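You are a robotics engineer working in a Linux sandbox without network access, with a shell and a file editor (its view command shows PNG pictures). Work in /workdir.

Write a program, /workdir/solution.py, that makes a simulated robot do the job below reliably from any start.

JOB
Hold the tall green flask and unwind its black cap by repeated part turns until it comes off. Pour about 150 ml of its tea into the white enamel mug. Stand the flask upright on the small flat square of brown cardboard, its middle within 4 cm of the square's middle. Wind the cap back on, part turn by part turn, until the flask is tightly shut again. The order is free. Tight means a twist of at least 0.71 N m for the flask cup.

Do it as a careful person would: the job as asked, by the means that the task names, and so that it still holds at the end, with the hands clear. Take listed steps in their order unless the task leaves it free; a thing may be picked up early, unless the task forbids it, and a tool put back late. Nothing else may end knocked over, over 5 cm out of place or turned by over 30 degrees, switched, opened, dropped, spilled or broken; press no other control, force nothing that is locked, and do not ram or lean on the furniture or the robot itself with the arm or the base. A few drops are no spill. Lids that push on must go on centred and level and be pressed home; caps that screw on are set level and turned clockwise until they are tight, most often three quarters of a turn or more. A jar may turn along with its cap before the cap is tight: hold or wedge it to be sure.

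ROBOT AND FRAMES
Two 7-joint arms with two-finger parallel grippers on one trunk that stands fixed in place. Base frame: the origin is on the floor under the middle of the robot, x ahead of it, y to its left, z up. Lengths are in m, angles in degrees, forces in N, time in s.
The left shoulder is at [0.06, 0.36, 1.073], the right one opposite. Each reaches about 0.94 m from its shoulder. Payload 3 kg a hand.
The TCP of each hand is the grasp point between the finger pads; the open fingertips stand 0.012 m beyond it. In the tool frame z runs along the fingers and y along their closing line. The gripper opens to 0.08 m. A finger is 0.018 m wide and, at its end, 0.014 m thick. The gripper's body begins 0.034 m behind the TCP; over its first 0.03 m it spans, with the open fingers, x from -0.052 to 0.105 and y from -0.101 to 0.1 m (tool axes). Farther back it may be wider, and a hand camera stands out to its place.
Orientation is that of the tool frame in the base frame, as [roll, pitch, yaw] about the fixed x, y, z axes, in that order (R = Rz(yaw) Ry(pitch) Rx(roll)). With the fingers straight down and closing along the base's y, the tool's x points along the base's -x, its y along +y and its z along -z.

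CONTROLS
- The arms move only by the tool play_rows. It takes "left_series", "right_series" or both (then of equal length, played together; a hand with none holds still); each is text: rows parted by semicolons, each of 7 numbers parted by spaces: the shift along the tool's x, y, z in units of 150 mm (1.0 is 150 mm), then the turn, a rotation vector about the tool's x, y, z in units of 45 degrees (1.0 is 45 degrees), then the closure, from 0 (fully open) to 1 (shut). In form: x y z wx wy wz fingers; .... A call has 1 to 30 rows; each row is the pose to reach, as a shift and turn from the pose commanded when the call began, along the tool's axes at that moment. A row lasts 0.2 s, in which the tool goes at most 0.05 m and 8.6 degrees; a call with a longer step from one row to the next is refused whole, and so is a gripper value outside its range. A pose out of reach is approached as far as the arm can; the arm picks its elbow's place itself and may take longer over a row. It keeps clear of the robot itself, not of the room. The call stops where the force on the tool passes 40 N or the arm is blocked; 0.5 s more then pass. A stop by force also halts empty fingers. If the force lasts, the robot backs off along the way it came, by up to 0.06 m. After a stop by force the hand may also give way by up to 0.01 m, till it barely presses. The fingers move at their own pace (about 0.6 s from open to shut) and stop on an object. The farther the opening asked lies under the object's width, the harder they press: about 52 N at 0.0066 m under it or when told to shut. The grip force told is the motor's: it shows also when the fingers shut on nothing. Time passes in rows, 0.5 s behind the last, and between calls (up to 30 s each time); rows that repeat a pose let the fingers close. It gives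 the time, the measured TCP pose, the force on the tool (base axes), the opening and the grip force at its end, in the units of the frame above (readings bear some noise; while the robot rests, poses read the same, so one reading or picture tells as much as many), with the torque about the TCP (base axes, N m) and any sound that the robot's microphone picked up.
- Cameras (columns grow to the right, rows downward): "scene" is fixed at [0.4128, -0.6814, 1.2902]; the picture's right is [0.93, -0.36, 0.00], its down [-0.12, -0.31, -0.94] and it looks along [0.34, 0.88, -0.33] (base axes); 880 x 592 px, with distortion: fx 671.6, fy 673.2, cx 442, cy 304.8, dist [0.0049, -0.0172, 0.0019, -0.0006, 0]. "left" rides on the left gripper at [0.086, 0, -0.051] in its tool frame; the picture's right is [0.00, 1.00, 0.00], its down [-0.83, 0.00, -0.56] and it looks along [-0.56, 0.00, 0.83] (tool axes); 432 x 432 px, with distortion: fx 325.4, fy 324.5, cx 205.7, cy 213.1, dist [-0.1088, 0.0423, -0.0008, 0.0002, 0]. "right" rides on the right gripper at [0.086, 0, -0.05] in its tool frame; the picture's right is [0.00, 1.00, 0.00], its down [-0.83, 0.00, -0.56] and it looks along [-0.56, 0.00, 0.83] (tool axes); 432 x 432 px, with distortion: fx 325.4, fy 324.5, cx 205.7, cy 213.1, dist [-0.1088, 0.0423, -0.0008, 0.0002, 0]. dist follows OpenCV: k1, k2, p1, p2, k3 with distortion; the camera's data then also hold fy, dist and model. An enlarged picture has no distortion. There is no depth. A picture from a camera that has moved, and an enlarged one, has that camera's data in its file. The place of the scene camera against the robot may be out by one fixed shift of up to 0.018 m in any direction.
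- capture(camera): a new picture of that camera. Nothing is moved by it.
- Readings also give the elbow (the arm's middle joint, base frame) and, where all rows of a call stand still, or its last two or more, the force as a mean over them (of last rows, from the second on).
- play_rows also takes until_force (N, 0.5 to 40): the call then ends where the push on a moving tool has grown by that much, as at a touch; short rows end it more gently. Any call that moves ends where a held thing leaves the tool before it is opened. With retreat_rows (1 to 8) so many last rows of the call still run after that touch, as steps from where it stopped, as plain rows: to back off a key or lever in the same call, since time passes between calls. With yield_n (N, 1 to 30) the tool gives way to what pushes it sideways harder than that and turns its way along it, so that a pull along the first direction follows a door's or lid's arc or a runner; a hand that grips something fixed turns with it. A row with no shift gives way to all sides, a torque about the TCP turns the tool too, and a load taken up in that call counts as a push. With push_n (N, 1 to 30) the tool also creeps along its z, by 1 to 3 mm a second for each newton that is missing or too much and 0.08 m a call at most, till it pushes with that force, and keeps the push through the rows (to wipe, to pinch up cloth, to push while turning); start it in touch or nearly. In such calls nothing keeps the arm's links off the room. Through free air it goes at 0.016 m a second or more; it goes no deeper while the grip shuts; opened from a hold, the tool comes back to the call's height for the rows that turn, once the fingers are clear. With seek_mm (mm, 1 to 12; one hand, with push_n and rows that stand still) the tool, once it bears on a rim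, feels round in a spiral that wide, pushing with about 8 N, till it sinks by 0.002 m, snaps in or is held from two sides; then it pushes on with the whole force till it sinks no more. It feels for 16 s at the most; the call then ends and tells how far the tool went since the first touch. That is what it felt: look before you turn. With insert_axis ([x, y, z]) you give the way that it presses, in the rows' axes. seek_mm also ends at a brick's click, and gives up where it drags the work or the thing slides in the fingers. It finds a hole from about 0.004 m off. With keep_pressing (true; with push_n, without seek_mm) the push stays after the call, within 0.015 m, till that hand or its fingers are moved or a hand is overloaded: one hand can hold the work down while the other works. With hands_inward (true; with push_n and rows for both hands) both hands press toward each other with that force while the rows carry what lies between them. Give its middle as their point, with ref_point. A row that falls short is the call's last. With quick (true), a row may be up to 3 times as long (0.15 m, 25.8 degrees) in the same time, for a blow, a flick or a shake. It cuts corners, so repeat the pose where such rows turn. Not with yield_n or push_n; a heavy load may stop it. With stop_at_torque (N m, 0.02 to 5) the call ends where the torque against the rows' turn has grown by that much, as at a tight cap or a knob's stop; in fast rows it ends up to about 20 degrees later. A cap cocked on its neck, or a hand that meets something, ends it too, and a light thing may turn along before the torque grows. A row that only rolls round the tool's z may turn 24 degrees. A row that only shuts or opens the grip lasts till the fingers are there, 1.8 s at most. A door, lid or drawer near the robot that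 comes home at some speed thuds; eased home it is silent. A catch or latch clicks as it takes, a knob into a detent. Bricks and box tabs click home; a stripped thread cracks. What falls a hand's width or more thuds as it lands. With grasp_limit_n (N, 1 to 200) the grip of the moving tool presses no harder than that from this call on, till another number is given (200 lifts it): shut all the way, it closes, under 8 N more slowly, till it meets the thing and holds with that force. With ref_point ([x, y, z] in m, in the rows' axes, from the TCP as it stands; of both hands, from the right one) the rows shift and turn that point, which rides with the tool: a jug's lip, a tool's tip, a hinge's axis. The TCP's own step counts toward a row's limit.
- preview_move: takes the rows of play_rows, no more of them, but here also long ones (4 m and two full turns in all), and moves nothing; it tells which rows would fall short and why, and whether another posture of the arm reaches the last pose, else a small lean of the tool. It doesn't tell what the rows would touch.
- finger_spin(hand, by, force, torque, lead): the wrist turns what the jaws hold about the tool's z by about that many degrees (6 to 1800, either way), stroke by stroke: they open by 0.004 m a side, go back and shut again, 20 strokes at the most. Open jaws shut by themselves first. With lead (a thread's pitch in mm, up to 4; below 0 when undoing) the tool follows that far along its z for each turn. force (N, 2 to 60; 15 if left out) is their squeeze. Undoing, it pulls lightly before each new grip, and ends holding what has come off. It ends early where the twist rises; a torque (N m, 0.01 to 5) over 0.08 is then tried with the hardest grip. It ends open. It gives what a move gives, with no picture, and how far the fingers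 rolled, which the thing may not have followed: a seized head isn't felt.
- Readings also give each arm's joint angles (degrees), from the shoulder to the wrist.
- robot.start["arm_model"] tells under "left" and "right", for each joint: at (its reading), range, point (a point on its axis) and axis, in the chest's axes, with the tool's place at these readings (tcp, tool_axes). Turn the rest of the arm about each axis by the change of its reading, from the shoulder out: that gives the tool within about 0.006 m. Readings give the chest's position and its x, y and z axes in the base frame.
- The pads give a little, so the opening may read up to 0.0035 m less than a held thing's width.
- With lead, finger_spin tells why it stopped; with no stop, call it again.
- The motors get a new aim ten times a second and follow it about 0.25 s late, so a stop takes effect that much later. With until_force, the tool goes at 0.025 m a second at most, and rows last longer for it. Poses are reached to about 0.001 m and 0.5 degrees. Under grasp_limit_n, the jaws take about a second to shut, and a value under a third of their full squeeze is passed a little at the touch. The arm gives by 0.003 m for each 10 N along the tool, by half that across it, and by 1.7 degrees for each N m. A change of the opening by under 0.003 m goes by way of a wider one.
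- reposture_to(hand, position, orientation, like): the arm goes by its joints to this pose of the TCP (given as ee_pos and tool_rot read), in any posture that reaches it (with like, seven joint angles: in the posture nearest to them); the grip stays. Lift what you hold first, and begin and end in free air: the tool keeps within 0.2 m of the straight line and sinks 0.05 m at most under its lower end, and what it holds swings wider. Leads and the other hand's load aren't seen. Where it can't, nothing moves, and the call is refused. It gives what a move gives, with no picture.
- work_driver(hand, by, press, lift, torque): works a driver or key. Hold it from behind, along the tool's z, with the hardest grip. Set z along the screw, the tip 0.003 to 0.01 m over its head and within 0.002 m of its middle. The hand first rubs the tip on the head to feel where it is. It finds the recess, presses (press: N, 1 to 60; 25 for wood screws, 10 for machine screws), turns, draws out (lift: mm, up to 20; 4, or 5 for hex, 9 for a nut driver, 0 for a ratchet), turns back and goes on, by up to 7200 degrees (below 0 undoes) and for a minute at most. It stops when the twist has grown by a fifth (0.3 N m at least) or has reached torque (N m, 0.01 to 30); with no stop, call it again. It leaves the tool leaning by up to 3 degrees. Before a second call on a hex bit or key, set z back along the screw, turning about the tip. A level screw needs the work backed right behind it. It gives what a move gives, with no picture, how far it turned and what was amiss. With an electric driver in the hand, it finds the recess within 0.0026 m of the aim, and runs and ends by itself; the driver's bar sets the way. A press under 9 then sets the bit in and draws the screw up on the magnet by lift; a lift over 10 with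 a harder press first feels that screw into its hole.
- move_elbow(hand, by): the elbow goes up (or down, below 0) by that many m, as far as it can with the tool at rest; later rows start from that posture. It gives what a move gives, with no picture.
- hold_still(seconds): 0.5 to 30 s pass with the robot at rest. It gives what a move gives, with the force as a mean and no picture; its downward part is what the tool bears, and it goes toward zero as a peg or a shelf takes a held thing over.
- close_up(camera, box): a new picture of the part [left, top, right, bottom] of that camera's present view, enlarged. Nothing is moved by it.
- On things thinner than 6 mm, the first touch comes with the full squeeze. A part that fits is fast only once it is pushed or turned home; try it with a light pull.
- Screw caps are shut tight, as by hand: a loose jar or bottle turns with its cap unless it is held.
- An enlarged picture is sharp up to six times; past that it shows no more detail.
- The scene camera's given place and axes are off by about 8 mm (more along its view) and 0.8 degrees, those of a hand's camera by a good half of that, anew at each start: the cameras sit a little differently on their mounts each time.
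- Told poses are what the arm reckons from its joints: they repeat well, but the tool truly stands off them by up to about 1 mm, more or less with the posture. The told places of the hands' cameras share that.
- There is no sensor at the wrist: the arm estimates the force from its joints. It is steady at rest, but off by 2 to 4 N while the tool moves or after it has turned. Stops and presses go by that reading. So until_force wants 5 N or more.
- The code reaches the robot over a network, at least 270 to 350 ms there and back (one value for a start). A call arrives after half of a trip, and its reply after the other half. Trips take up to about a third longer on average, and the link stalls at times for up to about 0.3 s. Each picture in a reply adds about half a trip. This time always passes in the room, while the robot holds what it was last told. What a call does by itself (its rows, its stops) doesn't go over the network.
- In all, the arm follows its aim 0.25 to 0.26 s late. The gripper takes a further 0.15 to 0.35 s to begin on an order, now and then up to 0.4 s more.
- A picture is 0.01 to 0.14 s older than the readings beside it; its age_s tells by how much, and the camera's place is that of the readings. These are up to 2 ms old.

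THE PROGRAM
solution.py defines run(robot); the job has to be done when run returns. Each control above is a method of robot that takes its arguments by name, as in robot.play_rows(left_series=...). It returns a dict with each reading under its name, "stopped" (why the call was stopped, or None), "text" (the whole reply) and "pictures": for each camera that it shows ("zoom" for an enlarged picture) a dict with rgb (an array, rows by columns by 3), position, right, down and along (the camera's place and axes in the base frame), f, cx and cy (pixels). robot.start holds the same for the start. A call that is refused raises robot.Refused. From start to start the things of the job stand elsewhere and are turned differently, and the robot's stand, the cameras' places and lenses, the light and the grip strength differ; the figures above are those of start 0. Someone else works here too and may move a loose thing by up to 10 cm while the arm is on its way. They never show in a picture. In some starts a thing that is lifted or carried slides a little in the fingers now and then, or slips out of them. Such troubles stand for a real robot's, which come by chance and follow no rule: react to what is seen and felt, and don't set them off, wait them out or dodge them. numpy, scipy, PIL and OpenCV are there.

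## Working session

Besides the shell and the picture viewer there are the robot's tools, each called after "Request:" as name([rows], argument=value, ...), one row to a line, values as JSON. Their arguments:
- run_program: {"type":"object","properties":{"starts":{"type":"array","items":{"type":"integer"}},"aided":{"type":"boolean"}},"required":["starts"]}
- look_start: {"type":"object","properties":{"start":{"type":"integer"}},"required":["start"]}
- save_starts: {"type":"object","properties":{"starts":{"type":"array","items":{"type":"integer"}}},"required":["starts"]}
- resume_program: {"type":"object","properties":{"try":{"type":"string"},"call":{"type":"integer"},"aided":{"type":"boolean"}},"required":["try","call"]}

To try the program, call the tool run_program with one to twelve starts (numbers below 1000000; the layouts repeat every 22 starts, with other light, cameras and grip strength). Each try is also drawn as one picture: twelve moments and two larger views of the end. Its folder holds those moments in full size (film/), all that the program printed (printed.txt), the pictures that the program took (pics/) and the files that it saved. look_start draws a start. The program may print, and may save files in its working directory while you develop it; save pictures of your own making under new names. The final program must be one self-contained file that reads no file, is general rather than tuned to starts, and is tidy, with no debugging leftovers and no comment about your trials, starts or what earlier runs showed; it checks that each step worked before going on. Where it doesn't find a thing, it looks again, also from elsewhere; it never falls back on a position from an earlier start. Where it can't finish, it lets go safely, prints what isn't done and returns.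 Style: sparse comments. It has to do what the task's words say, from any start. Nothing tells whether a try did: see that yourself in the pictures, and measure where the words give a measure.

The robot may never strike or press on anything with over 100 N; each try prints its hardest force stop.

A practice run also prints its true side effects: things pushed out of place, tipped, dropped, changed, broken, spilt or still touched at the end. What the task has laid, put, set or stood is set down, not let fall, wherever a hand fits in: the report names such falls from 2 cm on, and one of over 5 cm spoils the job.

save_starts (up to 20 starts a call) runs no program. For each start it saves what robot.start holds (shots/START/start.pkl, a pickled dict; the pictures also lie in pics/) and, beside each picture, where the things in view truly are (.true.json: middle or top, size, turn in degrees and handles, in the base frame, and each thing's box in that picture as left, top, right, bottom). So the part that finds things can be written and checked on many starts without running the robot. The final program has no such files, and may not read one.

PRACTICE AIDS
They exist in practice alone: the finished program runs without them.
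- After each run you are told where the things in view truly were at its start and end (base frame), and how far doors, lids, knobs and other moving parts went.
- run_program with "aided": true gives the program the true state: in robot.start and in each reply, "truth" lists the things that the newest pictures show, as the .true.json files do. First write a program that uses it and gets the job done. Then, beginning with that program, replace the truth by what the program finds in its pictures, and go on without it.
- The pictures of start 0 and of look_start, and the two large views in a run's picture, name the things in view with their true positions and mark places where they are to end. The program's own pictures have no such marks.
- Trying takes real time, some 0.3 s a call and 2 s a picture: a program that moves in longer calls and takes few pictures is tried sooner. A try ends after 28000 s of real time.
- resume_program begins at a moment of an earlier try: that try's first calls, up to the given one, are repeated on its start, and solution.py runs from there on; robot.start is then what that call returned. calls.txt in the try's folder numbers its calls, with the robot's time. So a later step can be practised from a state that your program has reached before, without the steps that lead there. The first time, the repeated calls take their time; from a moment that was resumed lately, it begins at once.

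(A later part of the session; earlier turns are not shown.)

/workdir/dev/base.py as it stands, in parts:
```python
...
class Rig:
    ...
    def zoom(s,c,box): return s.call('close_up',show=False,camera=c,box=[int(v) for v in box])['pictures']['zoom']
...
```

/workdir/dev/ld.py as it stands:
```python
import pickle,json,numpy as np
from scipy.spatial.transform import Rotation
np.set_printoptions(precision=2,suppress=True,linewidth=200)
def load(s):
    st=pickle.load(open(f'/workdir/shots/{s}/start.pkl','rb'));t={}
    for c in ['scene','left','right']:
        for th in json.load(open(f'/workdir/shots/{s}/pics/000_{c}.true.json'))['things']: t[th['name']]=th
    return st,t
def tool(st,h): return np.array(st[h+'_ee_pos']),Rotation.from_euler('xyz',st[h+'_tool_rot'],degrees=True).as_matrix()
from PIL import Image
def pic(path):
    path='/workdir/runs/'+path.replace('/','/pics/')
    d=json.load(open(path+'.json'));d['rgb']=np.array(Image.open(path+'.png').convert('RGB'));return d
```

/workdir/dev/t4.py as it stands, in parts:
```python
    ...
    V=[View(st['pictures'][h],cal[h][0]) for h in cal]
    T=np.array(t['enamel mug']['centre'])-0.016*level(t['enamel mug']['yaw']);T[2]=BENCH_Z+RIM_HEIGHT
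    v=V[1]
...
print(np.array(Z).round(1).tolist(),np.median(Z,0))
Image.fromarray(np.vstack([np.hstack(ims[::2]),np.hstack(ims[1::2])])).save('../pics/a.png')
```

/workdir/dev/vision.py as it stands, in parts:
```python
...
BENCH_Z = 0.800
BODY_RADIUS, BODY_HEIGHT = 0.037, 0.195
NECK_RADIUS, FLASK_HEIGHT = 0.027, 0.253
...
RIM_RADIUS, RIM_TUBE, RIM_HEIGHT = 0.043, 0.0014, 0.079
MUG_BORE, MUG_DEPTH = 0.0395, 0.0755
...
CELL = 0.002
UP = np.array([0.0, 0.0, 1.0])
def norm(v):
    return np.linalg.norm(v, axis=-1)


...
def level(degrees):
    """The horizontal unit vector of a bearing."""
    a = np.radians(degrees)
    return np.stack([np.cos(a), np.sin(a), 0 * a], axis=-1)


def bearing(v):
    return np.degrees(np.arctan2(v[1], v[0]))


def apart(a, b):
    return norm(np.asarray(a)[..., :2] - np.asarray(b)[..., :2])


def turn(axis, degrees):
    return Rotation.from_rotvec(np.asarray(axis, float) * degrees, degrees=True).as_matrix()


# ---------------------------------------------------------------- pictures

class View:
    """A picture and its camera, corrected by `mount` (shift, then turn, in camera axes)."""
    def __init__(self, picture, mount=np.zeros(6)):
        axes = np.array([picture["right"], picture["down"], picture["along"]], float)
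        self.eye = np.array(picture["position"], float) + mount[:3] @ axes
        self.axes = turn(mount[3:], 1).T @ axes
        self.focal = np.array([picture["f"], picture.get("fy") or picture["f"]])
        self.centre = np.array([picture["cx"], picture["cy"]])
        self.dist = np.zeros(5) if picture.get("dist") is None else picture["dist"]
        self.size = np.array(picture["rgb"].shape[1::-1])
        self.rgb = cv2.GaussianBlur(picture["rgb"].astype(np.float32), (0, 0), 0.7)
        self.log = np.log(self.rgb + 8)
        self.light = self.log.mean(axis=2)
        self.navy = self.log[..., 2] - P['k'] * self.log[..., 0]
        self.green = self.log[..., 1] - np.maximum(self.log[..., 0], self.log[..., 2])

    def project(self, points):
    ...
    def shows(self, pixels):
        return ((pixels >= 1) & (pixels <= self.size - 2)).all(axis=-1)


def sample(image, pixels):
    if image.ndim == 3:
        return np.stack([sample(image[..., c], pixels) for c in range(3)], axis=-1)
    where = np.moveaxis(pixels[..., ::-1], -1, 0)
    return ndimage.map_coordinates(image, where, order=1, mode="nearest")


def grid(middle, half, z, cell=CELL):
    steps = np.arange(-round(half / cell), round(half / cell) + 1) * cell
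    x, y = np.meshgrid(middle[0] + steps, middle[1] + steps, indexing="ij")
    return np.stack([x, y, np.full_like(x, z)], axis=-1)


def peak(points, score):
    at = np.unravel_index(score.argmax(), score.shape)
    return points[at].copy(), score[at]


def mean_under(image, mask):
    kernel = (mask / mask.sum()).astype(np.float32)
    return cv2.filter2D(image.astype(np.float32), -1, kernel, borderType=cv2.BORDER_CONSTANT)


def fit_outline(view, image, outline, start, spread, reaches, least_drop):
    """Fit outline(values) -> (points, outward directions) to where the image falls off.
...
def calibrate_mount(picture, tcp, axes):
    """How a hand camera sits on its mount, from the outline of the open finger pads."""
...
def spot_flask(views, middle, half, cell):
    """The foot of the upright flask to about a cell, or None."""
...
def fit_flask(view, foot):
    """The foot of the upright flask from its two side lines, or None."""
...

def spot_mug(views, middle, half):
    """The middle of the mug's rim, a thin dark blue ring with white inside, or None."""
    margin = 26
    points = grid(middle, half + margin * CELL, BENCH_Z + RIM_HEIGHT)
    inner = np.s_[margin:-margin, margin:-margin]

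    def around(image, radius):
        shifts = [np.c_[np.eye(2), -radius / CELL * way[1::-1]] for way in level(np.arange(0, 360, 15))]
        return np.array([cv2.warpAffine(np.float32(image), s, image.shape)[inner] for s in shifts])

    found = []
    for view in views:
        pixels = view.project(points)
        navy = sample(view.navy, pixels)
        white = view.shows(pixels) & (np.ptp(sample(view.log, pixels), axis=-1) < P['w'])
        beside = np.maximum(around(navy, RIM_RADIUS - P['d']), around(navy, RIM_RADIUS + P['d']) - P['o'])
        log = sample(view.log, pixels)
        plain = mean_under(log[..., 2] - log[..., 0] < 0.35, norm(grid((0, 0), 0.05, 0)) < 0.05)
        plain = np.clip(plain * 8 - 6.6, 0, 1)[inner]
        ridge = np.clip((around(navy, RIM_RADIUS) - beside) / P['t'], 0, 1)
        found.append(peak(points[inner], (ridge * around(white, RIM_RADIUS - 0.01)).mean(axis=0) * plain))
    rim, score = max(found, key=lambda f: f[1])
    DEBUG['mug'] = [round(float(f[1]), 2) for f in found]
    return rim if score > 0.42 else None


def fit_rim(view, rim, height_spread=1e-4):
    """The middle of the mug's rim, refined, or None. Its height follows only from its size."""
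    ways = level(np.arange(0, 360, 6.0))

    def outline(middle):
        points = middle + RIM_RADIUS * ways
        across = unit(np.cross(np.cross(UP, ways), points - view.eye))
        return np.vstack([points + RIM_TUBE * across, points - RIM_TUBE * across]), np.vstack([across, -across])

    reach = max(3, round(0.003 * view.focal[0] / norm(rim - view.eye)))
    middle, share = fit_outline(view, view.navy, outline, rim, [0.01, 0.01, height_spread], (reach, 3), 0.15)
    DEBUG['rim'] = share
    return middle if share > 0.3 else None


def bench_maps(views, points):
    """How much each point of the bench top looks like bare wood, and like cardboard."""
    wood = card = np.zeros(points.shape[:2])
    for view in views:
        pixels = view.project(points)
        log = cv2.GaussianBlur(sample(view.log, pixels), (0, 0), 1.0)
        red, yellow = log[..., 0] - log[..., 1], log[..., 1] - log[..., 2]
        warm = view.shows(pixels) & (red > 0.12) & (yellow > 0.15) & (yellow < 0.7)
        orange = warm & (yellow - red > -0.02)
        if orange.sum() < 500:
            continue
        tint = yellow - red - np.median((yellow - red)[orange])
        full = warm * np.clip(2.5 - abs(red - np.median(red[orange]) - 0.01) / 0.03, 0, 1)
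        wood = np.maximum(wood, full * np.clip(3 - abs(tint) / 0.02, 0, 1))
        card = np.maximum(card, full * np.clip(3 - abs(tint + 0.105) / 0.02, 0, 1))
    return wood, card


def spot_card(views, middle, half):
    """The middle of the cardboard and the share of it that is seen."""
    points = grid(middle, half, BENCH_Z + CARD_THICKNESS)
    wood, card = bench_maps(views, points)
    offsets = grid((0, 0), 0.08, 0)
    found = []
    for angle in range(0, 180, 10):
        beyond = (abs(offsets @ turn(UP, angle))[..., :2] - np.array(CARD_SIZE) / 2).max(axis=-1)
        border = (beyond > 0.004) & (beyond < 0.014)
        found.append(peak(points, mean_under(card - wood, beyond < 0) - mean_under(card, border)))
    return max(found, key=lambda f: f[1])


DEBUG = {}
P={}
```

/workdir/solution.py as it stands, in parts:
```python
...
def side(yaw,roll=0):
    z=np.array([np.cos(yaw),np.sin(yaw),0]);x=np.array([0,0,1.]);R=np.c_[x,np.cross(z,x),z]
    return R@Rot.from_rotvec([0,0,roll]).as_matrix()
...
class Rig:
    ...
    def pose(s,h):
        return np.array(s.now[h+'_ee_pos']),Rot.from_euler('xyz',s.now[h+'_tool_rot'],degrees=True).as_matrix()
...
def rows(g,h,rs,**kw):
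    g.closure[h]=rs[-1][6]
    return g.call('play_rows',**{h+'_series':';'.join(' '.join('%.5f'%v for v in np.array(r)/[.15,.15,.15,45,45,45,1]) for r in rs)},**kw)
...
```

```bash
cd /workdir/dev; python3 - <<'E'
s=open('vision.py').read()
a=s.index('def spot_mug'); b=s.index('def fit_rim')
s=s[:a]+'''def spot_mug(views, middle, half):
    """The middle of the mug's rim, a thin dark ring with white inside, or None."""
    margin = 26
    points = grid(middle, half + margin * CELL, BENCH_Z + RIM_HEIGHT)
    inner = np.s_[margin:-margin, margin:-margin]

    def around(image, radius):
        shifts = [np.c_[np.eye(2), -radius / CELL * way[1::-1]] for way in level(np.arange(0, 360, 15))]
        return np.array([cv2.warpAffine(np.float32(image), s, image.shape)[inner] for s in shifts])

    found = []
    for view in views:
        pixels = view.project(points)
        navy, log = sample(view.navy, pixels), sample(view.log, pixels)
        white = view.shows(pixels) & (np.ptp(log, axis=-1) < 0.55)
        blue = mean_under(log[..., 2] - log[..., 0] > 0.35, norm(grid((0, 0), 0.05, 0)) < 0.05)
        beside = np.maximum(around(navy, RIM_RADIUS - 0.004), around(navy, RIM_RADIUS + 0.004))
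        ridge = np.clip((around(navy, RIM_RADIUS) - beside) / 0.06, 0, 1)
        score = (ridge * around(white, RIM_RADIUS - 0.01)).mean(axis=0)
        found.append(peak(points[inner], score * np.clip(1.7 - 6 * blue[inner], 0, 1)))
    rim, score = max(found, key=lambda f: f[1])
    DEBUG['mug'] = [round(float(f[1]), 2) for f in found]
    return rim if score > 0.5 else None


'''+s[b:]
s=s.replace("self.log[..., 2] - P['k'] * self.log[..., 0]","0.5 * self.log[..., 2] - 1.5 * self.log[..., 0]").replace("P={}\n","")
s=s.replace("def bench_maps",'''def tea_volume(view, rim):
    """Millilitres in the mug, from where the tea meets its far wall; None if that is hidden."""
    depths = np.arange(0.008, MUG_DEPTH + 0.006, 0.0005)
    ways = level(bearing(rim - view.eye) + np.arange(-75, 76, 3))
    wall = rim + MUG_BORE * ways - depths[:, None, None] * UP
    sight = view.eye - wall
    through = apart(wall + sight * depths[:, None, None] / sight[..., 2:], rim) < MUG_BORE - 0.001
    log = sample(view.log, view.project(wall))
    open_view = through & (log[..., 1] - log[..., 0] < 0.12)
    brown = log[..., 0] - 2 * log[..., 2]
    red = log[..., 0] - log[..., 2]
    tea = red - np.median(red[:20][open_view[:20]]) > 0.15
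    seen = open_view[:-6] & open_view[6:]
    step = np.clip(brown[6:] - brown[:-6], 0, 1.2) * tea[6:] * seen
    score = ndimage.uniform_filter1d(step.sum(axis=1) / np.maximum(seen.sum(axis=1), 12), 5)
    depth, best = peak(depths[3:-3], score)
    DEBUG['tea'] = (round(float(depth), 4), round(float(best), 2), int(seen[score.argmax()].sum()), np.dstack([brown, red, open_view]), log)
    if best < 0.25:
        return 0.0 if (tea & open_view)[-30:].sum() < 60 else None
    return 1e6 * np.pi * MUG_BORE ** 2 * max(MUG_DEPTH - depth, 0.001)


def bench_maps''')
open('vision.py','w').write(s)
E
cat > t2.py <<'E'
from vision import *
from ld import *
import glob
CAL=pickle.load(open('cal.pkl','rb'));R=[]
for s in range(40):
    st,t=load(s)
    V=[View(st['pictures'][h],CAL[s][h]) for h in CAL[s]]
    T=np.array(t['enamel mug']['centre'])-0.016*level(t['enamel mug']['yaw']);T[2]=BENCH_Z+RIM_HEIGHT
    m=spot_mug(V,T,0.03);a=DEBUG['mug'];spot_mug(V,T+turn(UP,t['enamel mug']['yaw'])@[0.1,0.38,0],0.28);b=DEBUG['mug'];spot_mug(V,T+turn(UP,t['enamel mug']['yaw'])@[0.1,-0.38,0],0.28)
    R.append([max(a),max(b+DEBUG['mug'])])
R=np.array(R);print(np.sort(R[:,0])[:8],np.argsort(R[:,0])[:4],np.sort(R[:,1])[-6:])
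ims=[]
for f in sorted(glob.glob('../runs/009_start1/pics/*zoom.png')):
    v=View(pic('009_start1/'+f[-12:-4]),CAL[1]['left']);m=spot_mug([v],(0.8,-0.13),0.03);r=fit_rim(v,m,0.01)
    print(f[-12:-9],DEBUG['mug'],r*1000,round(DEBUG['rim'],2),tea_volume(v,r),DEBUG['tea'][:3])
    ims.append(np.vstack([(np.exp(DEBUG['tea'][4])-8)*np.where(DEBUG['tea'][3][...,2:],1,[1,1,0.2]),np.repeat(DEBUG['tea'][3][...,1:2]*200+30,3,2)]))
Image.fromarray(np.clip(np.hstack(ims),0,255).astype(np.uint8)).resize((1500,600),0).save('../pics/a.png')
E
python3 t2.py
```

```text
[0.44 0.51 0.62 0.62 0.64 0.64 0.65 0.66] [ 9 31 22 11] [0.36 0.37 0.37 0.39 0.4  0.42]
074 [1.0] [ 796.94 -134.51  878.96] 0.92 0.0 (0.0095, 0.0, 51)Traceback (most recent call last):
  File "/workdir/dev/t2.py", line 14, in <module>
    v=View(pic('009_start1/'+f[-12:-4]),CAL[1]['left']);m=spot_mug([v],(0.8,-0.13),0.03);r=fit_rim(v,m,0.01)
                                                                                           ~~~~~~~^^^^^^^^^^
  File "/workdir/dev/vision.py", line 236, in fit_rim
    reach = max(3, round(0.003 * view.focal[0] / norm(rim - view.eye)))
                                                      ~~~~^~~~~~~~~~
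TypeError: unsupported operand type(s) for -: 'NoneType' and 'float'
```

View /workdir/pics/a.png

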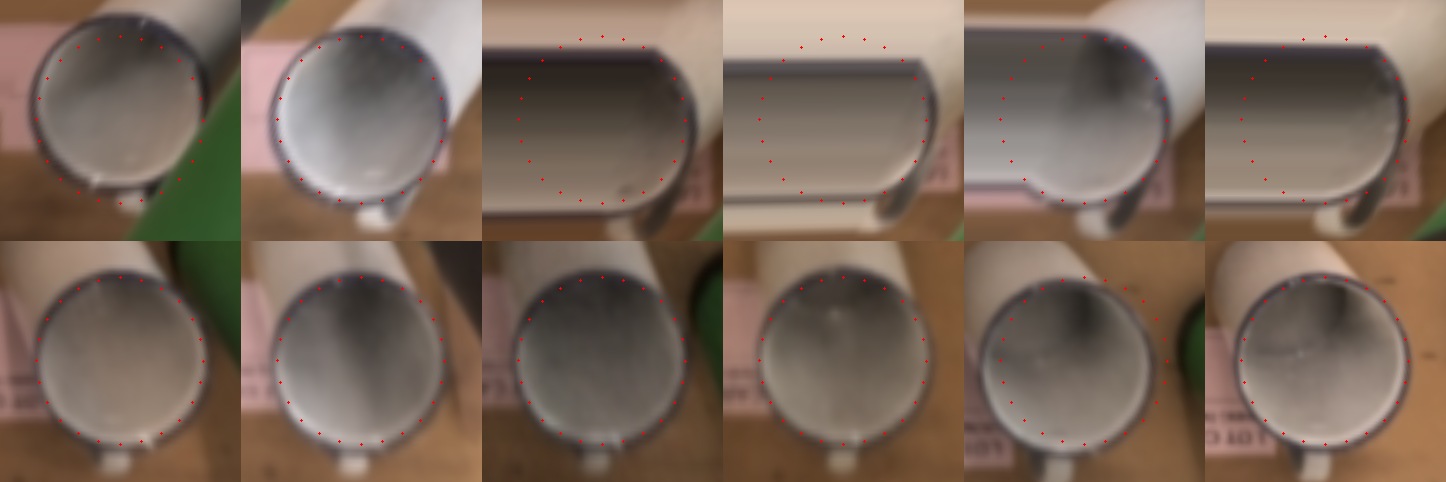

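```bash
cd /workdir/dev; cat > t2.py <<'E'
from vision import *
from ld import *
import glob
CAL=pickle.load(open('cal.pkl','rb'));R=[]
ims=[];m=None
for f in sorted(glob.glob('../runs/009_start1/pics/*zoom.png')):
    v=View(pic('009_start1/'+f[-12:-4]),CAL[1]['left']);m_=spot_mug([v],(0.8,-0.13),0.03);m=m_ if m is None else m;r=fit_rim(v,m,0.01)
    if r is None: print(f,DEBUG['rim']);continue
    print(f[-12:-9],DEBUG['mug'],r*1000,round(DEBUG['rim'],2),tea_volume(v,r),DEBUG['tea'][:3])
    ims.append(np.vstack([(np.exp(DEBUG['tea'][4])-8)*np.where(DEBUG['tea'][3][...,2:],1,[1,1,0.2]),np.repeat(DEBUG['tea'][3][...,1:2]*200+30,3,2)]))
Image.fromarray(np.clip(np.hstack(ims),0,255).astype(np.uint8)).resize((1500,600),0).save('../pics/a.png')
far=level(bearing(r-v.eye)+np.arange(-70,71,3.))
y,q=fit_outline(v,-v.log[...,2],lambda k:(r+k[0]*far-k[1]*UP,far),[0.039,0.042],0.01,(15,8,3),0.1);print('tea',y*1000,q)
E
python3 t2.py
```

```text
074 [1.0] [ 796.94 -134.51  878.96] 0.92 0.0 (0.0095, 0.0, 51)
080 [0.46] [ 796.73 -133.21  880.73] 0.59 14.705009813290097 (0.0725, 0.64, 33)
081 [0.45] [ 796.72 -133.26  880.7 ] 0.6 24.508349688817056 (0.0705, 0.74, 33)
082 [0.45] [ 796.74 -133.26  880.67] 0.6 26.959184657698795 (0.07, 0.7, 33)
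083 [0.47] [ 796.75 -133.2   880.71] 0.59 36.76252453322576 (0.068, 0.74, 35)
084 [0.54] [ 796.73 -133.22  880.71] 0.6 41.66419447098924 (0.067, 0.64, 35)
086 [0.47] [ 796.7  -132.86  881.09] 0.57 56.369204284279675 (0.064, 0.83, 30)
088 [0.45] [ 796.69 -132.8   881.16] 0.57 73.52504906645188 (0.0605, 0.76, 22)
089 [0.52] [ 796.73 -132.86  881.1 ] 0.57 78.42671900421536 (0.0595, 0.82, 22)
090 [0.49] [ 796.69 -132.71  881.16] 0.58 83.32838894197884 (0.0585, 0.88, 20)
091 [0.52] [ 796.72 -132.82  881.11] 0.57 85.77922391086058 (0.058, 0.89, 20)
092 [0.48] [ 796.7  -132.86  881.07] 0.57 90.68089384862407 (0.057, 0.8, 20)
094 [0.53] [ 796.67 -132.81  881.09] 0.58 112.73840856855972 (0.0525, 0.82, 18)
095 [0.54] [ 796.77 -132.88  880.98] 0.58 115.18924353744146 (0.052, 0.96, 17)
096 [0.48] [ 796.74 -132.81  881.1 ] 0.58 122.54174844408668 (0.0505, 1.06, 17)
097 [0.49] [ 796.77 -132.81  881.1 ] 0.57 129.8942533507319 (0.049, 1.06, 16)
099 [0.52] [ 796.78 -132.68  881.19] 0.58 134.79592328849537 (0.048, 1.05, 17)
100 [0.47] [ 796.76 -132.78  881.1 ] 0.58 137.2467582573771 (0.0475, 1.08, 16)
101 [0.49] [ 796.75 -132.64  881.26] 0.59 142.14842819514058 (0.0465, 0.97, 16)
103 [0.91] [ 796.96 -133.94  879.37] 0.92 None (0.0455, 0.24, 45)
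tea [38.89 43.17] 1.0
```

View /workdir/pics/a.png

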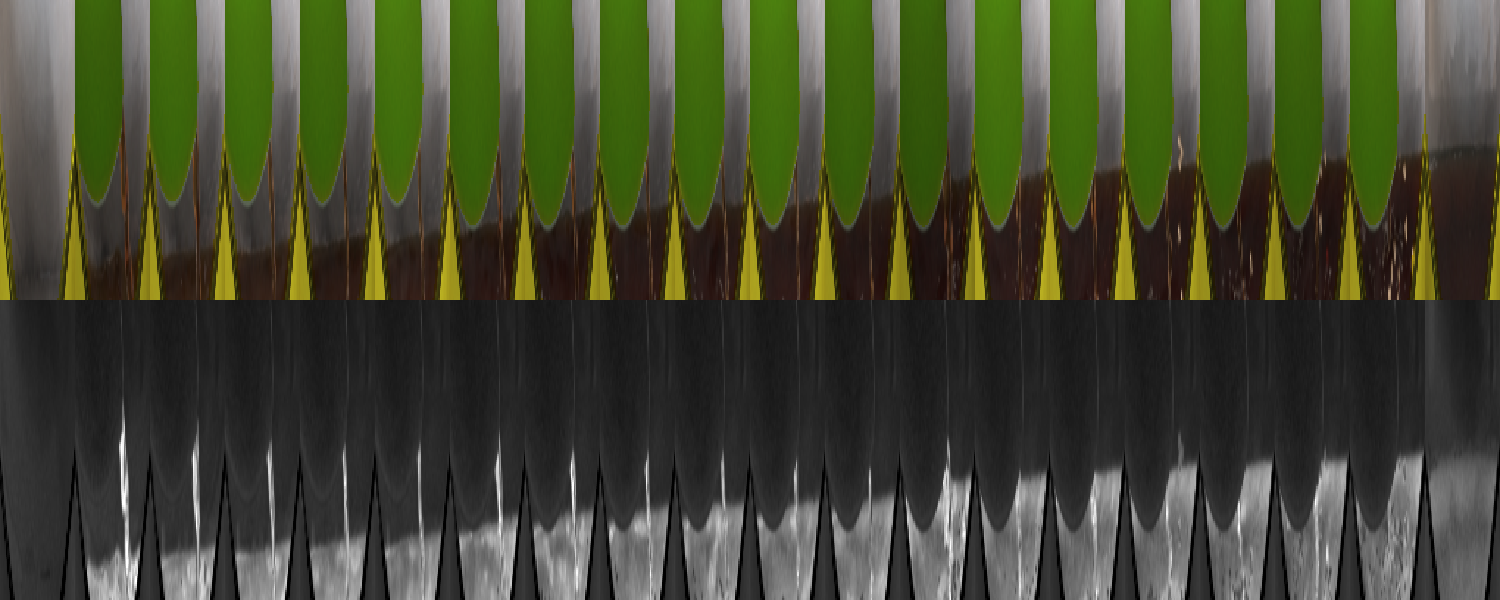

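```bash
cd /workdir/dev; python3 - <<'E'
s=open('vision.py').read()
a=s.index('def tea_volume'); b=s.index('def bench_maps')
s=s[:a]+'''def tea_volume(view, rim):
    """Millilitres in the mug, from where the tea meets its far wall; None if that is hidden."""
    depths = np.arange(0.008, MUG_DEPTH + 0.009, 0.0005)
    ways = level(bearing(rim - view.eye) + np.arange(-75, 76, 3))
    wall = rim + MUG_BORE * ways - depths[:, None, None] * UP
    sight = view.eye - wall
    through = apart(wall + sight * depths[:, None, None] / sight[..., 2:], rim) < MUG_BORE - 0.001
    log = sample(view.log, view.project(wall))
    clear = through & (log[..., 1] - log[..., 0] < 0.12)
    dark, red = log[..., 0] - 2 * log[..., 2], log[..., 0] - log[..., 2]
    if clear[:20].sum() < 100:
        return None
    tea = clear & (red - np.median(red[:20][clear[:20]]) > 0.2)
    above, below, deeper = np.s_[:-14], np.s_[4:-10], np.s_[14:]
    seen = clear[above] & clear[deeper]
    step = np.clip(dark[below] - dark[above], 0, 0.8) * tea[deeper] * seen
    score = ndimage.uniform_filter1d(step.sum(axis=1) / np.maximum(seen.sum(axis=1), 12), 3)
    depth, best = peak(depths[2:-12], score)
    DEBUG['tea'] = (round(float(depth), 4), round(float(best), 2), int(seen[score.argmax()].sum()), np.dstack([dark, red, clear]), log)
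    if best < 0.1:
        return 0.0 if tea[-30:].sum() < 0.5 * clear[-30:].sum() else None
    return 1e6 * np.pi * MUG_BORE ** 2 * max(MUG_DEPTH - depth, 0.001)


'''+s[b:]
open('vision.py','w').write(s)
E
python3 t2.py
cat > motion.py <<'E'


# ---------------------------------------------------------------- arms

SHOULDERS = {"left": np.array([0.06, 0.36, 1.073]), "right": np.array([0.06, -0.36, 1.073])}
HAND_CAMERA = np.array([0.086, 0.0, -0.051])
SIDE_POSTURE = [-30, 25, 40, 130, 105, 60, 15]
MOST_STRETCH = 0.695
FOOT_IN_HAND = np.array([-0.150, 0.0, 0.006])
CAP_GRIP = 0.245
CAP_CLEAR = 0.070
CARRY = 0.016
SWING = 40
LEAD = 0.004
TEA_ML = 150


class Setback(Exception):
    """A step did not work out; it may be begun again."""


def stretch(hand, tcp, axes):
    """Distance from the shoulder to the wrist for this pose."""
    wrist = (tcp - SHOULDERS[hand]) @ axes - [0, 0, 0.207]
    return np.hypot(norm(wrist[:2]) - 0.088, wrist[2])


def side_axes(foot):
    """Axes of the right hand on an upright flask at this place: x up, z toward the flask."""
    reach = foot - SHOULDERS["right"]
    along = level(bearing(reach) + np.interp(norm(reach[:2]), [0.39, 0.52, 0.85, 0.92], [62, 36, 33, 24]))
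    return np.c_[UP, np.cross(along, UP), along]


class Arm:
    def __init__(self, robot, name):
        self.robot, self.name = robot, name
        self.closure = 0
        self.read(robot.start)
        picture = robot.start["pictures"][name]
        mount, share = calibrate_mount(picture, self.tcp, self.axes)
        self.mount = mount if share > 0.6 else np.zeros(6)
        self.first_view, self.first_pose = View(picture, self.mount), (self.tcp, self.axes)

    def read(self, reply):
        self.tcp, angles, self.force, self.torque, self.gap = (
            np.array(reply[f"{self.name}_{key}"], float)
            for key in ("ee_pos", "tool_rot", "wrist_force", "ft_torque", "finger_gap"))
        self.axes = Rotation.from_euler("xyz", angles, degrees=True).as_matrix()
        self.stopped = reply["stopped"]

    @property
    def holding(self):
        return self.closure == 1 and 0.062 < self.gap < 0.078

    def play(self, rows, **options):
        """Rows of shift (m), turn (degrees) and closure, in the tool's axes."""
        scaled = np.array(rows, float) / [0.15, 0.15, 0.15, 45, 45, 45, 1]
        series = ";".join(" ".join(f"{v:.5f}" for v in row) for row in scaled)
        self.read(self.robot.play_rows(**{f"{self.name}_series": series}, **options))
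        self.closure = rows[-1][6]

    def grip(self, closure, **options):
        self.play([[0, 0, 0, 0, 0, 0, closure]], **options)

    def follow(self, poses, step=0.035, **options):
        """Go through the poses in straight lines; tells whether the last one was reached."""
        path = [(self.tcp, self.axes)]
        for tcp, axes in poses:
            start, start_axes = path[-1]
            spin = Rotation.from_matrix(start_axes.T @ axes).as_rotvec(degrees=True)
            count = int(max(norm(tcp - start) / step, norm(spin) / 7.5)) + 1
            path += [(start + t * (tcp - start), start_axes @ turn(spin, t))
                     for t in np.arange(1, count + 1) / count]
        for first in range(1, len(path), 30):
            part = path[first:first + 30]
            self.play([[*(tcp - self.tcp) @ self.axes,
                        *Rotation.from_matrix(self.axes.T @ axes).as_rotvec(degrees=True), self.closure]
                       for tcp, axes in part], **options)
            if self.stopped or not self.is_at(*part[-1]):
                return False
        return True

    def is_at(self, tcp, axes):
        return norm(tcp - self.tcp) < 0.005 and Rotation.from_matrix(self.axes.T @ axes).magnitude() < 0.04

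    def move(self, *poses, **options):
        if not self.follow(poses, **options):
            raise Setback(f"the {self.name} arm stopped short ({self.stopped or 'out of reach'})")

    def view(self):
        return View(self.robot.capture(camera=self.name)["pictures"][self.name], self.mount)

    def close_up(self, point, half):
        first, (tcp, axes) = self.first_view, self.first_pose
        point = tcp + axes @ ((point - self.tcp) @ self.axes)
        size = min(half * first.focal[0] / norm(point - first.eye), 200)
        middle = np.clip(first.project(point), size, first.size - size)
        box = [int(v) for v in (*middle - size, *middle + size)]
        return View(self.robot.close_up(camera=self.name, box=box)["pictures"]["zoom"], self.mount)


def rolls(start, end, step, closure, lead=0.0, shift=0.0):
    """Rows that roll about the tool's z, following a thread of this lead."""
    angles = np.linspace(start, end, int(np.ceil(abs(end - start) / step)) + 1)[1:]
    return [[0, 0, shift + lead * (a - start) / 360, 0, 0, a, closure] for a in angles]


# ---------------------------------------------------------------- the job

class Job:
    def __init__(self, robot):
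        self.robot = robot
        self.left, self.right = Arm(robot, "left"), Arm(robot, "right")
        self.flask = self.rim = self.card = None
        self.poured, self.pour_angle = 0.0, 66.0

    # Finding things

    def survey(self):
        views = [self.left.first_view, self.right.first_view]
        scene = View(self.robot.start["pictures"]["scene"])
        others = [(self.right, -0.08, -35), (self.left, -0.08, -35), (self.left, 0.1, 0), (self.right, 0.05, 20)]
        while True:
            self.flask = spot_flask(views[-3:] + [scene], (0.65, -0.15), 0.7, 0.01)
            if self.flask is not None:
                self.rim = spot_mug(views, self.flask, 0.33)
                self.card = spot_card(views, self.flask, 0.4)
                if self.rim is not None and self.card is not None:
                    return
            if not others:
                raise Setback("the flask, the mug or the cardboard is not to be seen")
            arm, shift, angle = others.pop(0)
            arm.follow([(arm.first_pose[0] + [0, shift, 0], turn(UP, angle) @ arm.first_pose[1])])
            views.append(arm.view())

    def watch(self, target, side):
        """Point the left camera down at the target, past the cap, from about this side."""
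        choices = []
        for off in range(-20, 100, 5):
            for steep in (52, 46):
                sight = -np.cos(np.radians(steep)) * level(side + off) - np.sin(np.radians(steep)) * UP
                eye = target + sight * (BENCH_Z + 0.41 - target[2]) / sight[2]
                across = level(side + off - 90)
                axes = np.c_[across, np.cross(sight, across), sight] @ turn([0, 1, 0], 13)
                tcp = eye - axes @ HAND_CAMERA
                excess = max(stretch("left", tcp, axes) - 0.68, 0)
                choices.append((abs(off) + 2 * (52 - steep) + 5000 * excess, tcp, axes))
        self.swing_left(*min(choices, key=lambda c: c[0])[1:])

    def swing_left(self, tcp, axes):
        """Move the left hand in free air, turning the way its wrist has room for."""
        now, then = ((bearing(a[:, 0]) + 90) % 360 for a in (self.left.axes, axes))
        halfway = (self.left.tcp + tcp) / 2, turn(UP, (then - now) / 2) @ self.left.axes
        self.left.move(*[halfway] * int(abs(then - now) > 120), (tcp, axes), step=0.045)

    # The flask

    def grasp_flask(self):
        right = self.right

        def behind(distance, above=0.0):
            axes = side_axes(self.flask)
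            return self.flask + axes @ (np.array([above, 0, -distance]) - FOOT_IN_HAND), axes

        if right.axes[2, 2] < -0.5:
            tcp, axes = behind(0.2, 0.16)
            angles = Rotation.from_matrix(axes).as_euler("xyz", degrees=True)
            right.read(self.robot.reposture_to(hand="right", position=tcp.tolist(),
                                               orientation=angles.tolist(), like=SIDE_POSTURE))
        stages = [(0.2, 0.16), (0.13, 0.04), (0.055, 0.0)]
        stage = 0
        for _ in range(10):
            if not right.is_at(*behind(*stages[stage])):
                right.move(behind(*stages[stage]))
            view = right.view()
            rough = spot_flask([view], self.flask, 0.14, 0.005)
            foot = fit_flask(view, self.flask)
            if foot is None and rough is not None:
                foot = fit_flask(view, rough)
            note('flask', stage, rough, foot)
            if foot is None:
                if stage == 0:
                    raise Setback("the flask is not where it was")
                stage = 0
                continue
            shift, self.flask = apart(foot, self.flask), foot
            if stage == 2 and shift < 0.008:
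                break
            stage = 2 if stage > 0 and shift < 0.025 else 1
        else:
            raise Setback("the flask does not stay in place")
        right.move(behind(0.045), behind(0.0), step=0.012)
        right.grip(1)
        if not right.holding:
            raise Setback("the fingers missed the flask")
        self.foot_in_hand = (self.flask - right.tcp) @ right.axes * [1, 0, 1]
        self.frame_in_hand = np.eye(3)

    @property
    def foot(self):
        return self.right.tcp + self.right.axes @ self.foot_in_hand

    def hand_pose(self, foot, frame):
        axes = frame @ self.frame_in_hand.T
        return foot - axes @ self.foot_in_hand, axes

    def move_flask(self, *places, **options):
        self.right.move(*[self.hand_pose(*place) for place in places], **options)
        if not self.right.holding:
            raise Setback("the flask slipped out")

    def carry(self, goal):
        """Carry the flask upright, just over the bench and round the mug."""
        start = self.foot
        first = bearing(start - self.rim)
        sweep = (bearing(goal - self.rim) - first + 180) % 360 - 180
        arc = self.rim + 0.125 * level(first + np.linspace(0, sweep, int(abs(sweep) / 20) + 2)[1:-1])
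        feet = [np.r_[point[:2], BENCH_Z + CARRY] for point in (start, *arc, goal)]
        self.move_flask(*[(foot, side_axes(foot)) for foot in feet], step=0.025)

    def set_down(self, goal):
        self.right.follow([self.hand_pose(np.r_[goal[:2], BENCH_Z - 0.003], side_axes(goal))],
                          step=0.002, until_force=6)

    def present_flask(self):
        """Rest the flask on the bench, leaning as far as the left hand needs to reach its top."""
        if apart(self.foot, self.station) > 0.01 or self.foot[2] > BENCH_Z + 0.008:
            self.carry(self.station)
            self.set_down(self.station)
        foot, upright = self.foot, side_axes(self.station)
        hinge = level(bearing(SHOULDERS["left"] - foot) + 90)
        for lean in range(0, 25, 2):
            place = foot + (0.0007 * lean) * UP, turn(hinge, lean) @ upright
            if stretch("left", *self.cap_pose(CAP_CLEAR, 0, *place)) < MOST_STRETCH:
                break
        note('lean', lean)
        if lean:
            self.move_flask(place)
        return self.foot, self.right.axes @ self.frame_in_hand

    # The cap

    @staticmethod
    def cap_pose(above, roll, foot, frame):
        """The left hand on the flask's axis, its camera turned away from the right hand."""
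        axes = np.c_[frame[:, 2], frame[:, 1], -frame[:, 0]] @ turn(UP, roll)
        return foot + (CAP_GRIP + above) * frame[:, 0], axes

    def uncap(self):
        left = self.left
        self.grasp_flask()
        own, card = (apart(spot, SHOULDERS["left"]) for spot in (self.flask, self.card))
        self.station = self.card if card < max(own, 0.78) else self.flask
        place = self.present_flask()
        self.right.view()
        tcp, axes = self.cap_pose(CAP_CLEAR, SWING, *place)
        self.swing_left(tcp, axes)
        left.view()
        left.move(self.cap_pose(0.036, SWING, *place), self.cap_pose(0, SWING, *place), until_force=10)
        left.grip(1, grasp_limit_n=200)
        left.view()
        if not left.holding:
            raise Setback("the fingers missed the cap")
        rise = LEAD * 2 * SWING / 360
        left.play(rolls(0, -12, 3, 1) + rolls(-12, -2 * SWING, 18, 1, LEAD))
        for _ in range(12):
            seat = left.tcp, left.axes
            left.play([[0, 0, -0.005, 0, 0, 0, 1]] * 2)
            note('pull', (seat[0] - left.tcp) @ left.axes[:, 2])
            if (seat[0] - left.tcp) @ left.axes[:, 2] > 0.004:
                break
            left.play([[0, 0, 0.005, 0, 0, 0, 1], [0, 0, 0.005, 0, 0, 0, 0]]
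                      + rolls(0, 2 * SWING, 20, 0, shift=0.005) + [[0, 0, 0.005, 0, 0, 2 * SWING, 1]]
                      + rolls(2 * SWING, 0, 20, 1, LEAD, shift=0.005))
        else:
            raise Setback("the cap does not come off")
        self.seat = (seat[0] - place[0]) @ place[1], place[1].T @ seat[1]
        left.move((seat[0] + (CAP_CLEAR - 0.004) * place[1][:, 0], seat[1]), until_force=15)
        self.right.view()
        left.view()
        if not left.holding:
            raise Setback("the cap slipped out")
        left.move((left.tcp + 0.08 * level(bearing(SHOULDERS["left"] - left.tcp)) + 0.04 * UP, left.axes))

    def recap(self):
        left = self.left
        foot, frame = self.present_flask()
        self.right.view()
        seat, axes, axis = foot + frame @ self.seat[0], frame @ self.seat[1], frame[:, 0]
        over = seat + (CAP_CLEAR - 0.004) * axis
        left.move((over + 0.08 * level(bearing(SHOULDERS["left"] - over)) + 0.04 * UP, axes), (over, axes))
        left.view()
        left.follow([(seat - 0.002 * axis, axes)], step=0.004, until_force=8)
        note('seated', (left.tcp - seat) @ axis)
        if (left.tcp - seat) @ axis > 0.006:
            left.play([[0, 0, 0, 0, 0, 0, 1]] * 5, push_n=6, seek_mm=5)
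            left.follow([(left.tcp - ((left.tcp - seat) @ axis + 0.002) * axis, axes)], step=0.004, until_force=8)
            if (left.tcp - seat) @ axis > 0.006:
                raise Setback("the cap does not go over the neck")
        for _ in range(10):
            back = (seat - left.tcp) @ left.axes[:, 2] + 0.002
            left.play([[0, 0, 0, 0, 0, 0, 0]] + rolls(0, -2 * SWING * (_ > 0), 20, 0, shift=back)
                      + [[0, 0, back, 0, 0, -2 * SWING * (_ > 0), 1]], grasp_limit_n=200) if _ else None
            left.play(rolls(0, 2 * SWING, 14, 1), push_n=5, stop_at_torque=0.4, grasp_limit_n=18)
            if left.stopped:
                break
        else:
            raise Setback("the cap's thread does not take")
        left.play([[0, 0, 0, 0, 0, 0, 0]])
        roll = Rotation.from_matrix(left.axes.T @ axes).as_rotvec(degrees=True)[2] + 15
        back = (seat - left.tcp) @ left.axes[:, 2] + 0.004
        left.play(rolls(0, roll, 20, 0, shift=back) + [[0, 0, back, 0, 0, roll + 2, 0]] * 3)
        slack = left.torque @ axis
        left.grip(1, grasp_limit_n=200)
        for _ in range(30):
            left.play([[0, 0, 0, 0, 0, 1.5, 1]] * 3)
            twist = left.torque @ axis - slack
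            note('twist', twist, slack)
            if twist > 1.2:
                break
        left.grip(0)
        left.move((over, left.axes), (over + 0.08 * level(bearing(SHOULDERS["left"] - over)) + 0.04 * UP, left.axes))
        if twist < 1.0:
            raise Setback("the cap is not tight")

    # Pouring

    def pour_place(self, angle):
        """The flask tipped by this angle: as low as it clears the mug and the bench."""
        upright = side_axes(self.rim)
        for _ in range(3):
            pivot = self.rim * [1, 1, 0] - 0.115 * upright[:, 1]
            upright = side_axes(pivot)
        pivot = self.rim * [1, 1, 0] - 0.115 * upright[:, 1]
        frame = upright @ turn(UP, angle)
        underside = [(x, BODY_RADIUS, 0) for x in np.linspace(0, 0.197, 20)]
        underside += [(x, NECK_RADIUS, 0) for x in np.linspace(0.2, FLASK_HEIGHT, 7)]
        hand = [(x, y, z) for x in (-0.022, 0, 0.022) for y, z in ((0.066, 0), (0.07, -0.034), (0.103, -0.034))]
        hull = np.vstack([underside, (hand - self.foot_in_hand) @ self.frame_in_hand])
        foot = pivot - 0.15 * frame[:, 0]
        hull = foot + hull @ frame.T
        floor = BENCH_Z + np.interp(apart(hull, self.rim), [0.052, 0.075], [RIM_HEIGHT + 0.016, CARRY])
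        return foot + (floor - hull[:, 2]).max() * UP, frame

    def tip(self, start, end):
        angles = np.linspace(start, end, int(abs(end - start) / 7) + 2)[1:]
        self.move_flask(*map(self.pour_place, angles))

    def find_mug(self):
        for _ in range(4):
            self.watch(self.rim - 0.02 * UP, bearing(self.pour_place(0)[1][:, 2]) + 25)
            view = self.left.close_up(self.rim, 0.08)
            rim = spot_mug([view], self.rim, 0.03)
            rim = None if rim is None else fit_rim(view, rim, 0.002)
            note('mug', rim, DEBUG['mug'])
            if rim is not None:
                self.rim = rim
                return
            rim = spot_mug([self.left.view()], self.rim, 0.15)
            if rim is not None:
                self.rim = rim
        raise Setback("the mug is not to be seen")

    def gauge(self):
        view = self.left.close_up(self.rim - 0.01 * UP, 0.065)
        rim = fit_rim(view, self.rim)
        if rim is None or apart(rim, self.rim) > 0.004:
            return None
        volume = tea_volume(view, rim)
        note('tea', self.pour_angle, volume, DEBUG['tea'][:3], DEBUG['rim'])
        return volume

    def pour(self):
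        self.find_mug()
        self.carry(self.pour_place(0)[0])
        self.right.view()
        self.tip(0, self.pour_angle)
        gain = 0.0
        while self.pour_angle < 100:
            volume = self.gauge()
            if volume is None:
                break
            gain, self.poured = max(volume - self.poured, 0), volume
            if volume + 1.1 * gain >= TEA_ML - 2:
                break
            wanted = np.clip(0.4 * (TEA_ML - volume), 8, 30)
            step = np.clip((wanted - 0.7 * gain) / 15, -1, 2)
            self.tip(self.pour_angle, self.pour_angle + step)
            self.pour_angle += step
        self.tip(self.pour_angle, 0)
        volume = self.gauge()
        self.left.view()
        print('poured', volume)

    # Putting the flask away

    def stand(self):
        right = self.right
        self.carry(self.card)
        self.set_down(self.card)
        right.grip(0)
        right.move((right.tcp - 0.07 * right.axes[:, 2], right.axes), step=0.015)
        right.move((right.tcp - 0.08 * right.axes[:, 2] + 0.06 * UP, right.axes))
        views = [right.view(), self.left.view()]
        note('end', fit_flask(views[0], self.card), spot_card(views, self.card, 0.2), DEBUG['card'])


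def run(robot):
    job = Job(robot)
    for step in (job.survey, job.uncap, job.pour, job.recap, job.stand):
        note('STEP', step.__name__, job.flask, job.rim, job.card)
        step()
E
python3 - <<'E'
s=open('/workdir/dev/vision.py').read()
s=s.replace('''    """The middle of the cardboard and the share of it that is seen."""''','''    """The middle of the cardboard, or None. Parts that are hidden count neither way."""''')
s=s.replace('''    return max(found, key=lambda f: f[1])
''','''    middle, score = max(found, key=lambda f: f[1])
    DEBUG['card'] = score
    return middle if score > least else None
''').replace("def spot_card(views, middle, half):","def spot_card(views, middle, half, least=0.5):")
open('/workdir/dev/vision.py','w').write(s)
E
cat > devlog.py <<'E'


import time as _time, traceback as _tb
np.set_printoptions(precision=4, suppress=True, linewidth=220)
def note(*a):
    print('##', *[round(float(v), 4) if isinstance(v, (float, np.floating)) else v for v in a])
class Logged:
    def __init__(s, robot):
        s.robot, s.start, s.Refused, s.n, s.true, s.now = robot, robot.start, robot.Refused, 0, {}, dict(robot.start)
        s.truth(robot.start)
    def truth(s, r):
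        for t in r.get('truth') or []:
            v = (t['centre'], t['yaw'], t['tilt'])
            if s.true.get(t['name']) != v:
                s.true[t['name']] = v; extra = ''
                h = {'vacuum flask': 'right', 'flask cup': 'left'}.get(t['name'])
                if h and s.now[h + '_gripper_force'] > 3:
                    R = Rotation.from_euler('xyz', s.now[h + '_tool_rot'], degrees=True).as_matrix()
                    extra = 'inhand %s' % ((np.array(t['centre']) - s.now[h + '_ee_pos']) @ R * 1000).round(1)
                print('      TRUE', t['name'], *v, extra)
    def __getattr__(s, name):
        def call(**kw):
            s.n += 1
            try: r = getattr(s.robot, name)(**kw)
            except s.Refused as e:
                print(s.n, name, 'REFUSED', e); raise
            s.now.update(r)
            hs = [h for h in ('left', 'right') if h + '_series' in kw or kw.get('hand') == h]
            o = {k: v for k, v in kw.items() if 'series' not in k and k not in ('position', 'orientation', 'like', 'hand')}
            line = '%d %s %s' % (s.n, name[:7], o or '')
            for h in hs:
                line += ' %s t%.1f %s %s F%s T%s gap %.4f %.0f q%s' % (h[0].upper(), r['time'], r[h + '_ee_pos'], r[h + '_tool_rot'], r[h + '_wrist_force'], r[h + '_ft_torque'], r[h + '_finger_gap'], r[h + '_gripper_force'], [round(v) for v in r[h + '_joint angles']])
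            if hs == ['left'] and r['right_gripper_force'] > 3: line += ' | R F%s T%s %.4f' % (r['right_wrist_force'], r['right_ft_torque'], r['right_finger_gap'])
            print(line.replace(', ', ','))
            if r['stopped']: print('      STOPPED', r['stopped'])
            if hs:
                x = [l for l in r['text'].split('\n') if l and not l.startswith(('left_', 'right_', 'chest', 'time:', 'truth')) and 'joints allow a turn' not in l]
                if x: print('      TEXT', ' | '.join(x)[:500])
            s.truth(r)
            return r
        return call
_run = run
def run(robot):
    import warnings; warnings.filterwarnings('ignore')
    try: _run(Logged(robot))
    except Exception: print(_tb.format_exc())
    print(' ' * 3000)
E
cat > mk.sh <<'E'
cd /workdir/dev; cat vision.py motion.py devlog.py $@ > ../solution.py; python3 -m py_compile ../solution.py
E
sh mk.sh
```

```text
074 [1.0] [ 796.94 -134.51  878.96] 0.92 0.0 (0.009, 0.0, 51)
080 [0.46] [ 796.73 -133.21  880.73] 0.59 14.705009813290097 (0.0725, 0.45, 29)
081 [0.45] [ 796.72 -133.26  880.7 ] 0.6 26.959184657698795 (0.07, 0.58, 31)
082 [0.45] [ 796.74 -133.26  880.67] 0.6 26.959184657698795 (0.07, 0.53, 31)
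083 [0.47] [ 796.75 -133.2   880.71] 0.59 36.76252453322576 (0.068, 0.56, 33)
084 [0.54] [ 796.73 -133.22  880.71] 0.6 41.66419447098924 (0.067, 0.47, 33)
086 [0.47] [ 796.7  -132.86  881.09] 0.57 53.91836931539793 (0.0645, 0.59, 35)
088 [0.45] [ 796.69 -132.8   881.16] 0.57 73.52504906645188 (0.0605, 0.59, 22)
089 [0.52] [ 796.73 -132.86  881.1 ] 0.57 78.42671900421536 (0.0595, 0.65, 20)
090 [0.49] [ 796.69 -132.71  881.16] 0.58 85.77922391086058 (0.058, 0.66, 19)
091 [0.52] [ 796.72 -132.82  881.11] 0.57 85.77922391086058 (0.058, 0.67, 19)
092 [0.48] [ 796.7  -132.86  881.07] 0.57 90.68089384862407 (0.057, 0.61, 18)
094 [0.53] [ 796.67 -132.81  881.09] 0.58 112.73840856855972 (0.0525, 0.57, 17)
095 [0.54] [ 796.77 -132.88  880.98] 0.58 117.64007850632319 (0.0515, 0.69, 16)
096 [0.48] [ 796.74 -132.81  881.1 ] 0.58 122.54174844408668 (0.0505, 0.77, 16)
097 [0.49] [ 796.77 -132.81  881.1 ] 0.57 129.8942533507319 (0.049, 0.74, 15)
099 [0.52] [ 796.78 -132.68  881.19] 0.58 134.79592328849537 (0.048, 0.76, 16)
100 [0.47] [ 796.76 -132.78  881.1 ] 0.58 137.2467582573771 (0.0475, 0.76, 16)
101 [0.49] [ 796.75 -132.64  881.26] 0.59 142.14842819514058 (0.0465, 0.77, 15)
103 [0.91] [ 796.96 -133.94  879.37] 0.92 154.4026030395493 (0.044, 0.35, 43)
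tea [38.89 43.17] 1.0
```

```bash
cd /workdir/dev; cat > t5.py <<'E'
import sys;sys.path.insert(0,'..')
from solution import *
from ld import *
class A: pass
for s in range(22):
    st,t=load(s)
    j=Job.__new__(Job);j.foot_in_hand=FOOT_IN_HAND;j.frame_in_hand=np.eye(3)
    j.rim=np.array(t['enamel mug']['centre'])-0.016*level(t['enamel mug']['yaw']);j.rim[2]=0.879
    F=np.r_[t['vacuum flask']['centre'][:2],0.8];C=np.r_[t['cardboard scrap']['centre'][:2],0.804]
    out=[]
    j.swing_left=lambda p,R:out.append((p,R))
    psi=bearing(j.pour_place(0)[1][:,2])
    j.watch(j.rim-0.02*UP,psi+25);p,R=out[0]
    eye=p+R@HAND_CAMERA
    print(s,'psi %.0f'%psi,'watch',p.round(2),'b %.0f'%(bearing(eye-j.rim)-psi),'%.3f'%stretch('left',p,R),'pour %.3f'%max(stretch('right',*j.hand_pose(*j.pour_place(a))) for a in range(0,95,10)),'F %.3f C %.3f'%tuple(stretch('right',*j.hand_pose(x,side_axes(x))) for x in(F,C)),'pre %.3f'%stretch('right',F+side_axes(F)@[0.31,0,-0.2],side_axes(F)))
for a in range(0,100,6):
    f,R=j.pour_place(a);lip=f+R@[0.253,0.025,0];print(a,j.hand_pose(f,R)[0][2].round(3),((lip-j.rim)@j.pour_place(0)[1]*1000).round())
E
python3 t5.py
```

```text
0 psi 60 watch [0.8  0.15 1.16] b 25 0.659 pour 0.557 F 0.649 C 0.496 pre 0.492
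1 psi 58 watch [0.75 0.1  1.16] b 25 0.626 pour 0.496 F 0.416 C 0.650 pre 0.291
2 psi 58 watch [0.75 0.1  1.16] b 25 0.626 pour 0.496 F 0.630 C 0.447 pre 0.481
3 psi 57 watch [0.79 0.1  1.16] b 30 0.655 pour 0.542 F 0.659 C 0.483 pre 0.497
4 psi 60 watch [0.69 0.1  1.16] b 25 0.569 pour 0.449 F 0.584 C 0.382 pre 0.438
5 psi 57 watch [0.71 0.05 1.16] b 25 0.600 pour 0.436 F 0.550 C 0.396 pre 0.407
6 psi 57 watch [0.79 0.1  1.16] b 30 0.655 pour 0.542 F 0.690 C 0.574 pre 0.515
7 psi 60 watch [0.69 0.1  1.16] b 25 0.569 pour 0.449 F 0.542 C 0.432 pre 0.400
8 psi 57 watch [0.71 0.05 1.16] b 25 0.600 pour 0.436 F 0.557 C 0.383 pre 0.414
9 psi 60 watch [0.69 0.1  1.16] b 25 0.569 pour 0.449 F 0.404 C 0.479 pre 0.281
10 psi 58 watch [0.75 0.1  1.16] b 25 0.626 pour 0.496 F 0.581 C 0.460 pre 0.435
11 psi 40 watch [ 0.48 -0.35  1.16] b 30 0.665 pour 0.272 F 0.316 C 0.277 pre 0.223
12 psi 57 watch [0.71 0.05 1.16] b 25 0.600 pour 0.436 F 0.522 C 0.377 pre 0.382
13 psi 58 watch [0.75 0.1  1.16] b 25 0.626 pour 0.496 F 0.625 C 0.435 pre 0.476
14 psi 53 watch [0.72 0.01 1.16] b 25 0.635 pour 0.426 F 0.539 C 0.402 pre 0.397
15 psi 57 watch [0.71 0.05 1.16] b 25 0.600 pour 0.436 F 0.564 C 0.405 pre 0.420
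16 psi 58 watch [0.75 0.1  1.16] b 25 0.626 pour 0.496 F 0.669 C 0.530 pre 0.502
17 psi 58 watch [0.75 0.1  1.16] b 25 0.626 pour 0.496 F 0.438 C 0.669 pre 0.310
18 psi 57 watch [0.71 0.05 1.16] b 25 0.600 pour 0.436 F 0.454 C 0.364 pre 0.323
19 psi 60 watch [0.69 0.1  1.16] b 25 0.569 pour 0.449 F 0.386 C 0.524 pre 0.268
20 psi 45 watch [ 0.52 -0.31  1.16] b 25 0.658 pour 0.282 F 0.323 C 0.278 pre 0.223
21 psi 55 watch [0.77 0.06 1.16] b 25 0.656 pour 0.483 F 0.546 C 0.426 pre 0.403
0 0.966 [190. -90.   0.]
6 0.969 [190. -79.  -0.]
12 0.97 [187. -69.   0.]
18 0.97 [181. -59.  -0.]
24 0.968 [173. -50.  -0.]
30 0.964 [162. -42.  -0.]
36 0.959 [149. -34.  -0.]
42 0.952 [133. -28.  -0.]
48 0.957 [128. -22.  -0.]
54 0.958 [119. -17.  -0.]
60 0.946 [ 97. -13.  -0.]
66 0.931 [ 71. -11.  -0.]
72 0.921 [50. -9. -0.]
78 0.921 [39. -9. -0.]
84 0.921 [ 28. -10.  -0.]
90 0.922 [ 18. -12.  -0.]
96 0.933 [ 18. -15.  -0.]
```

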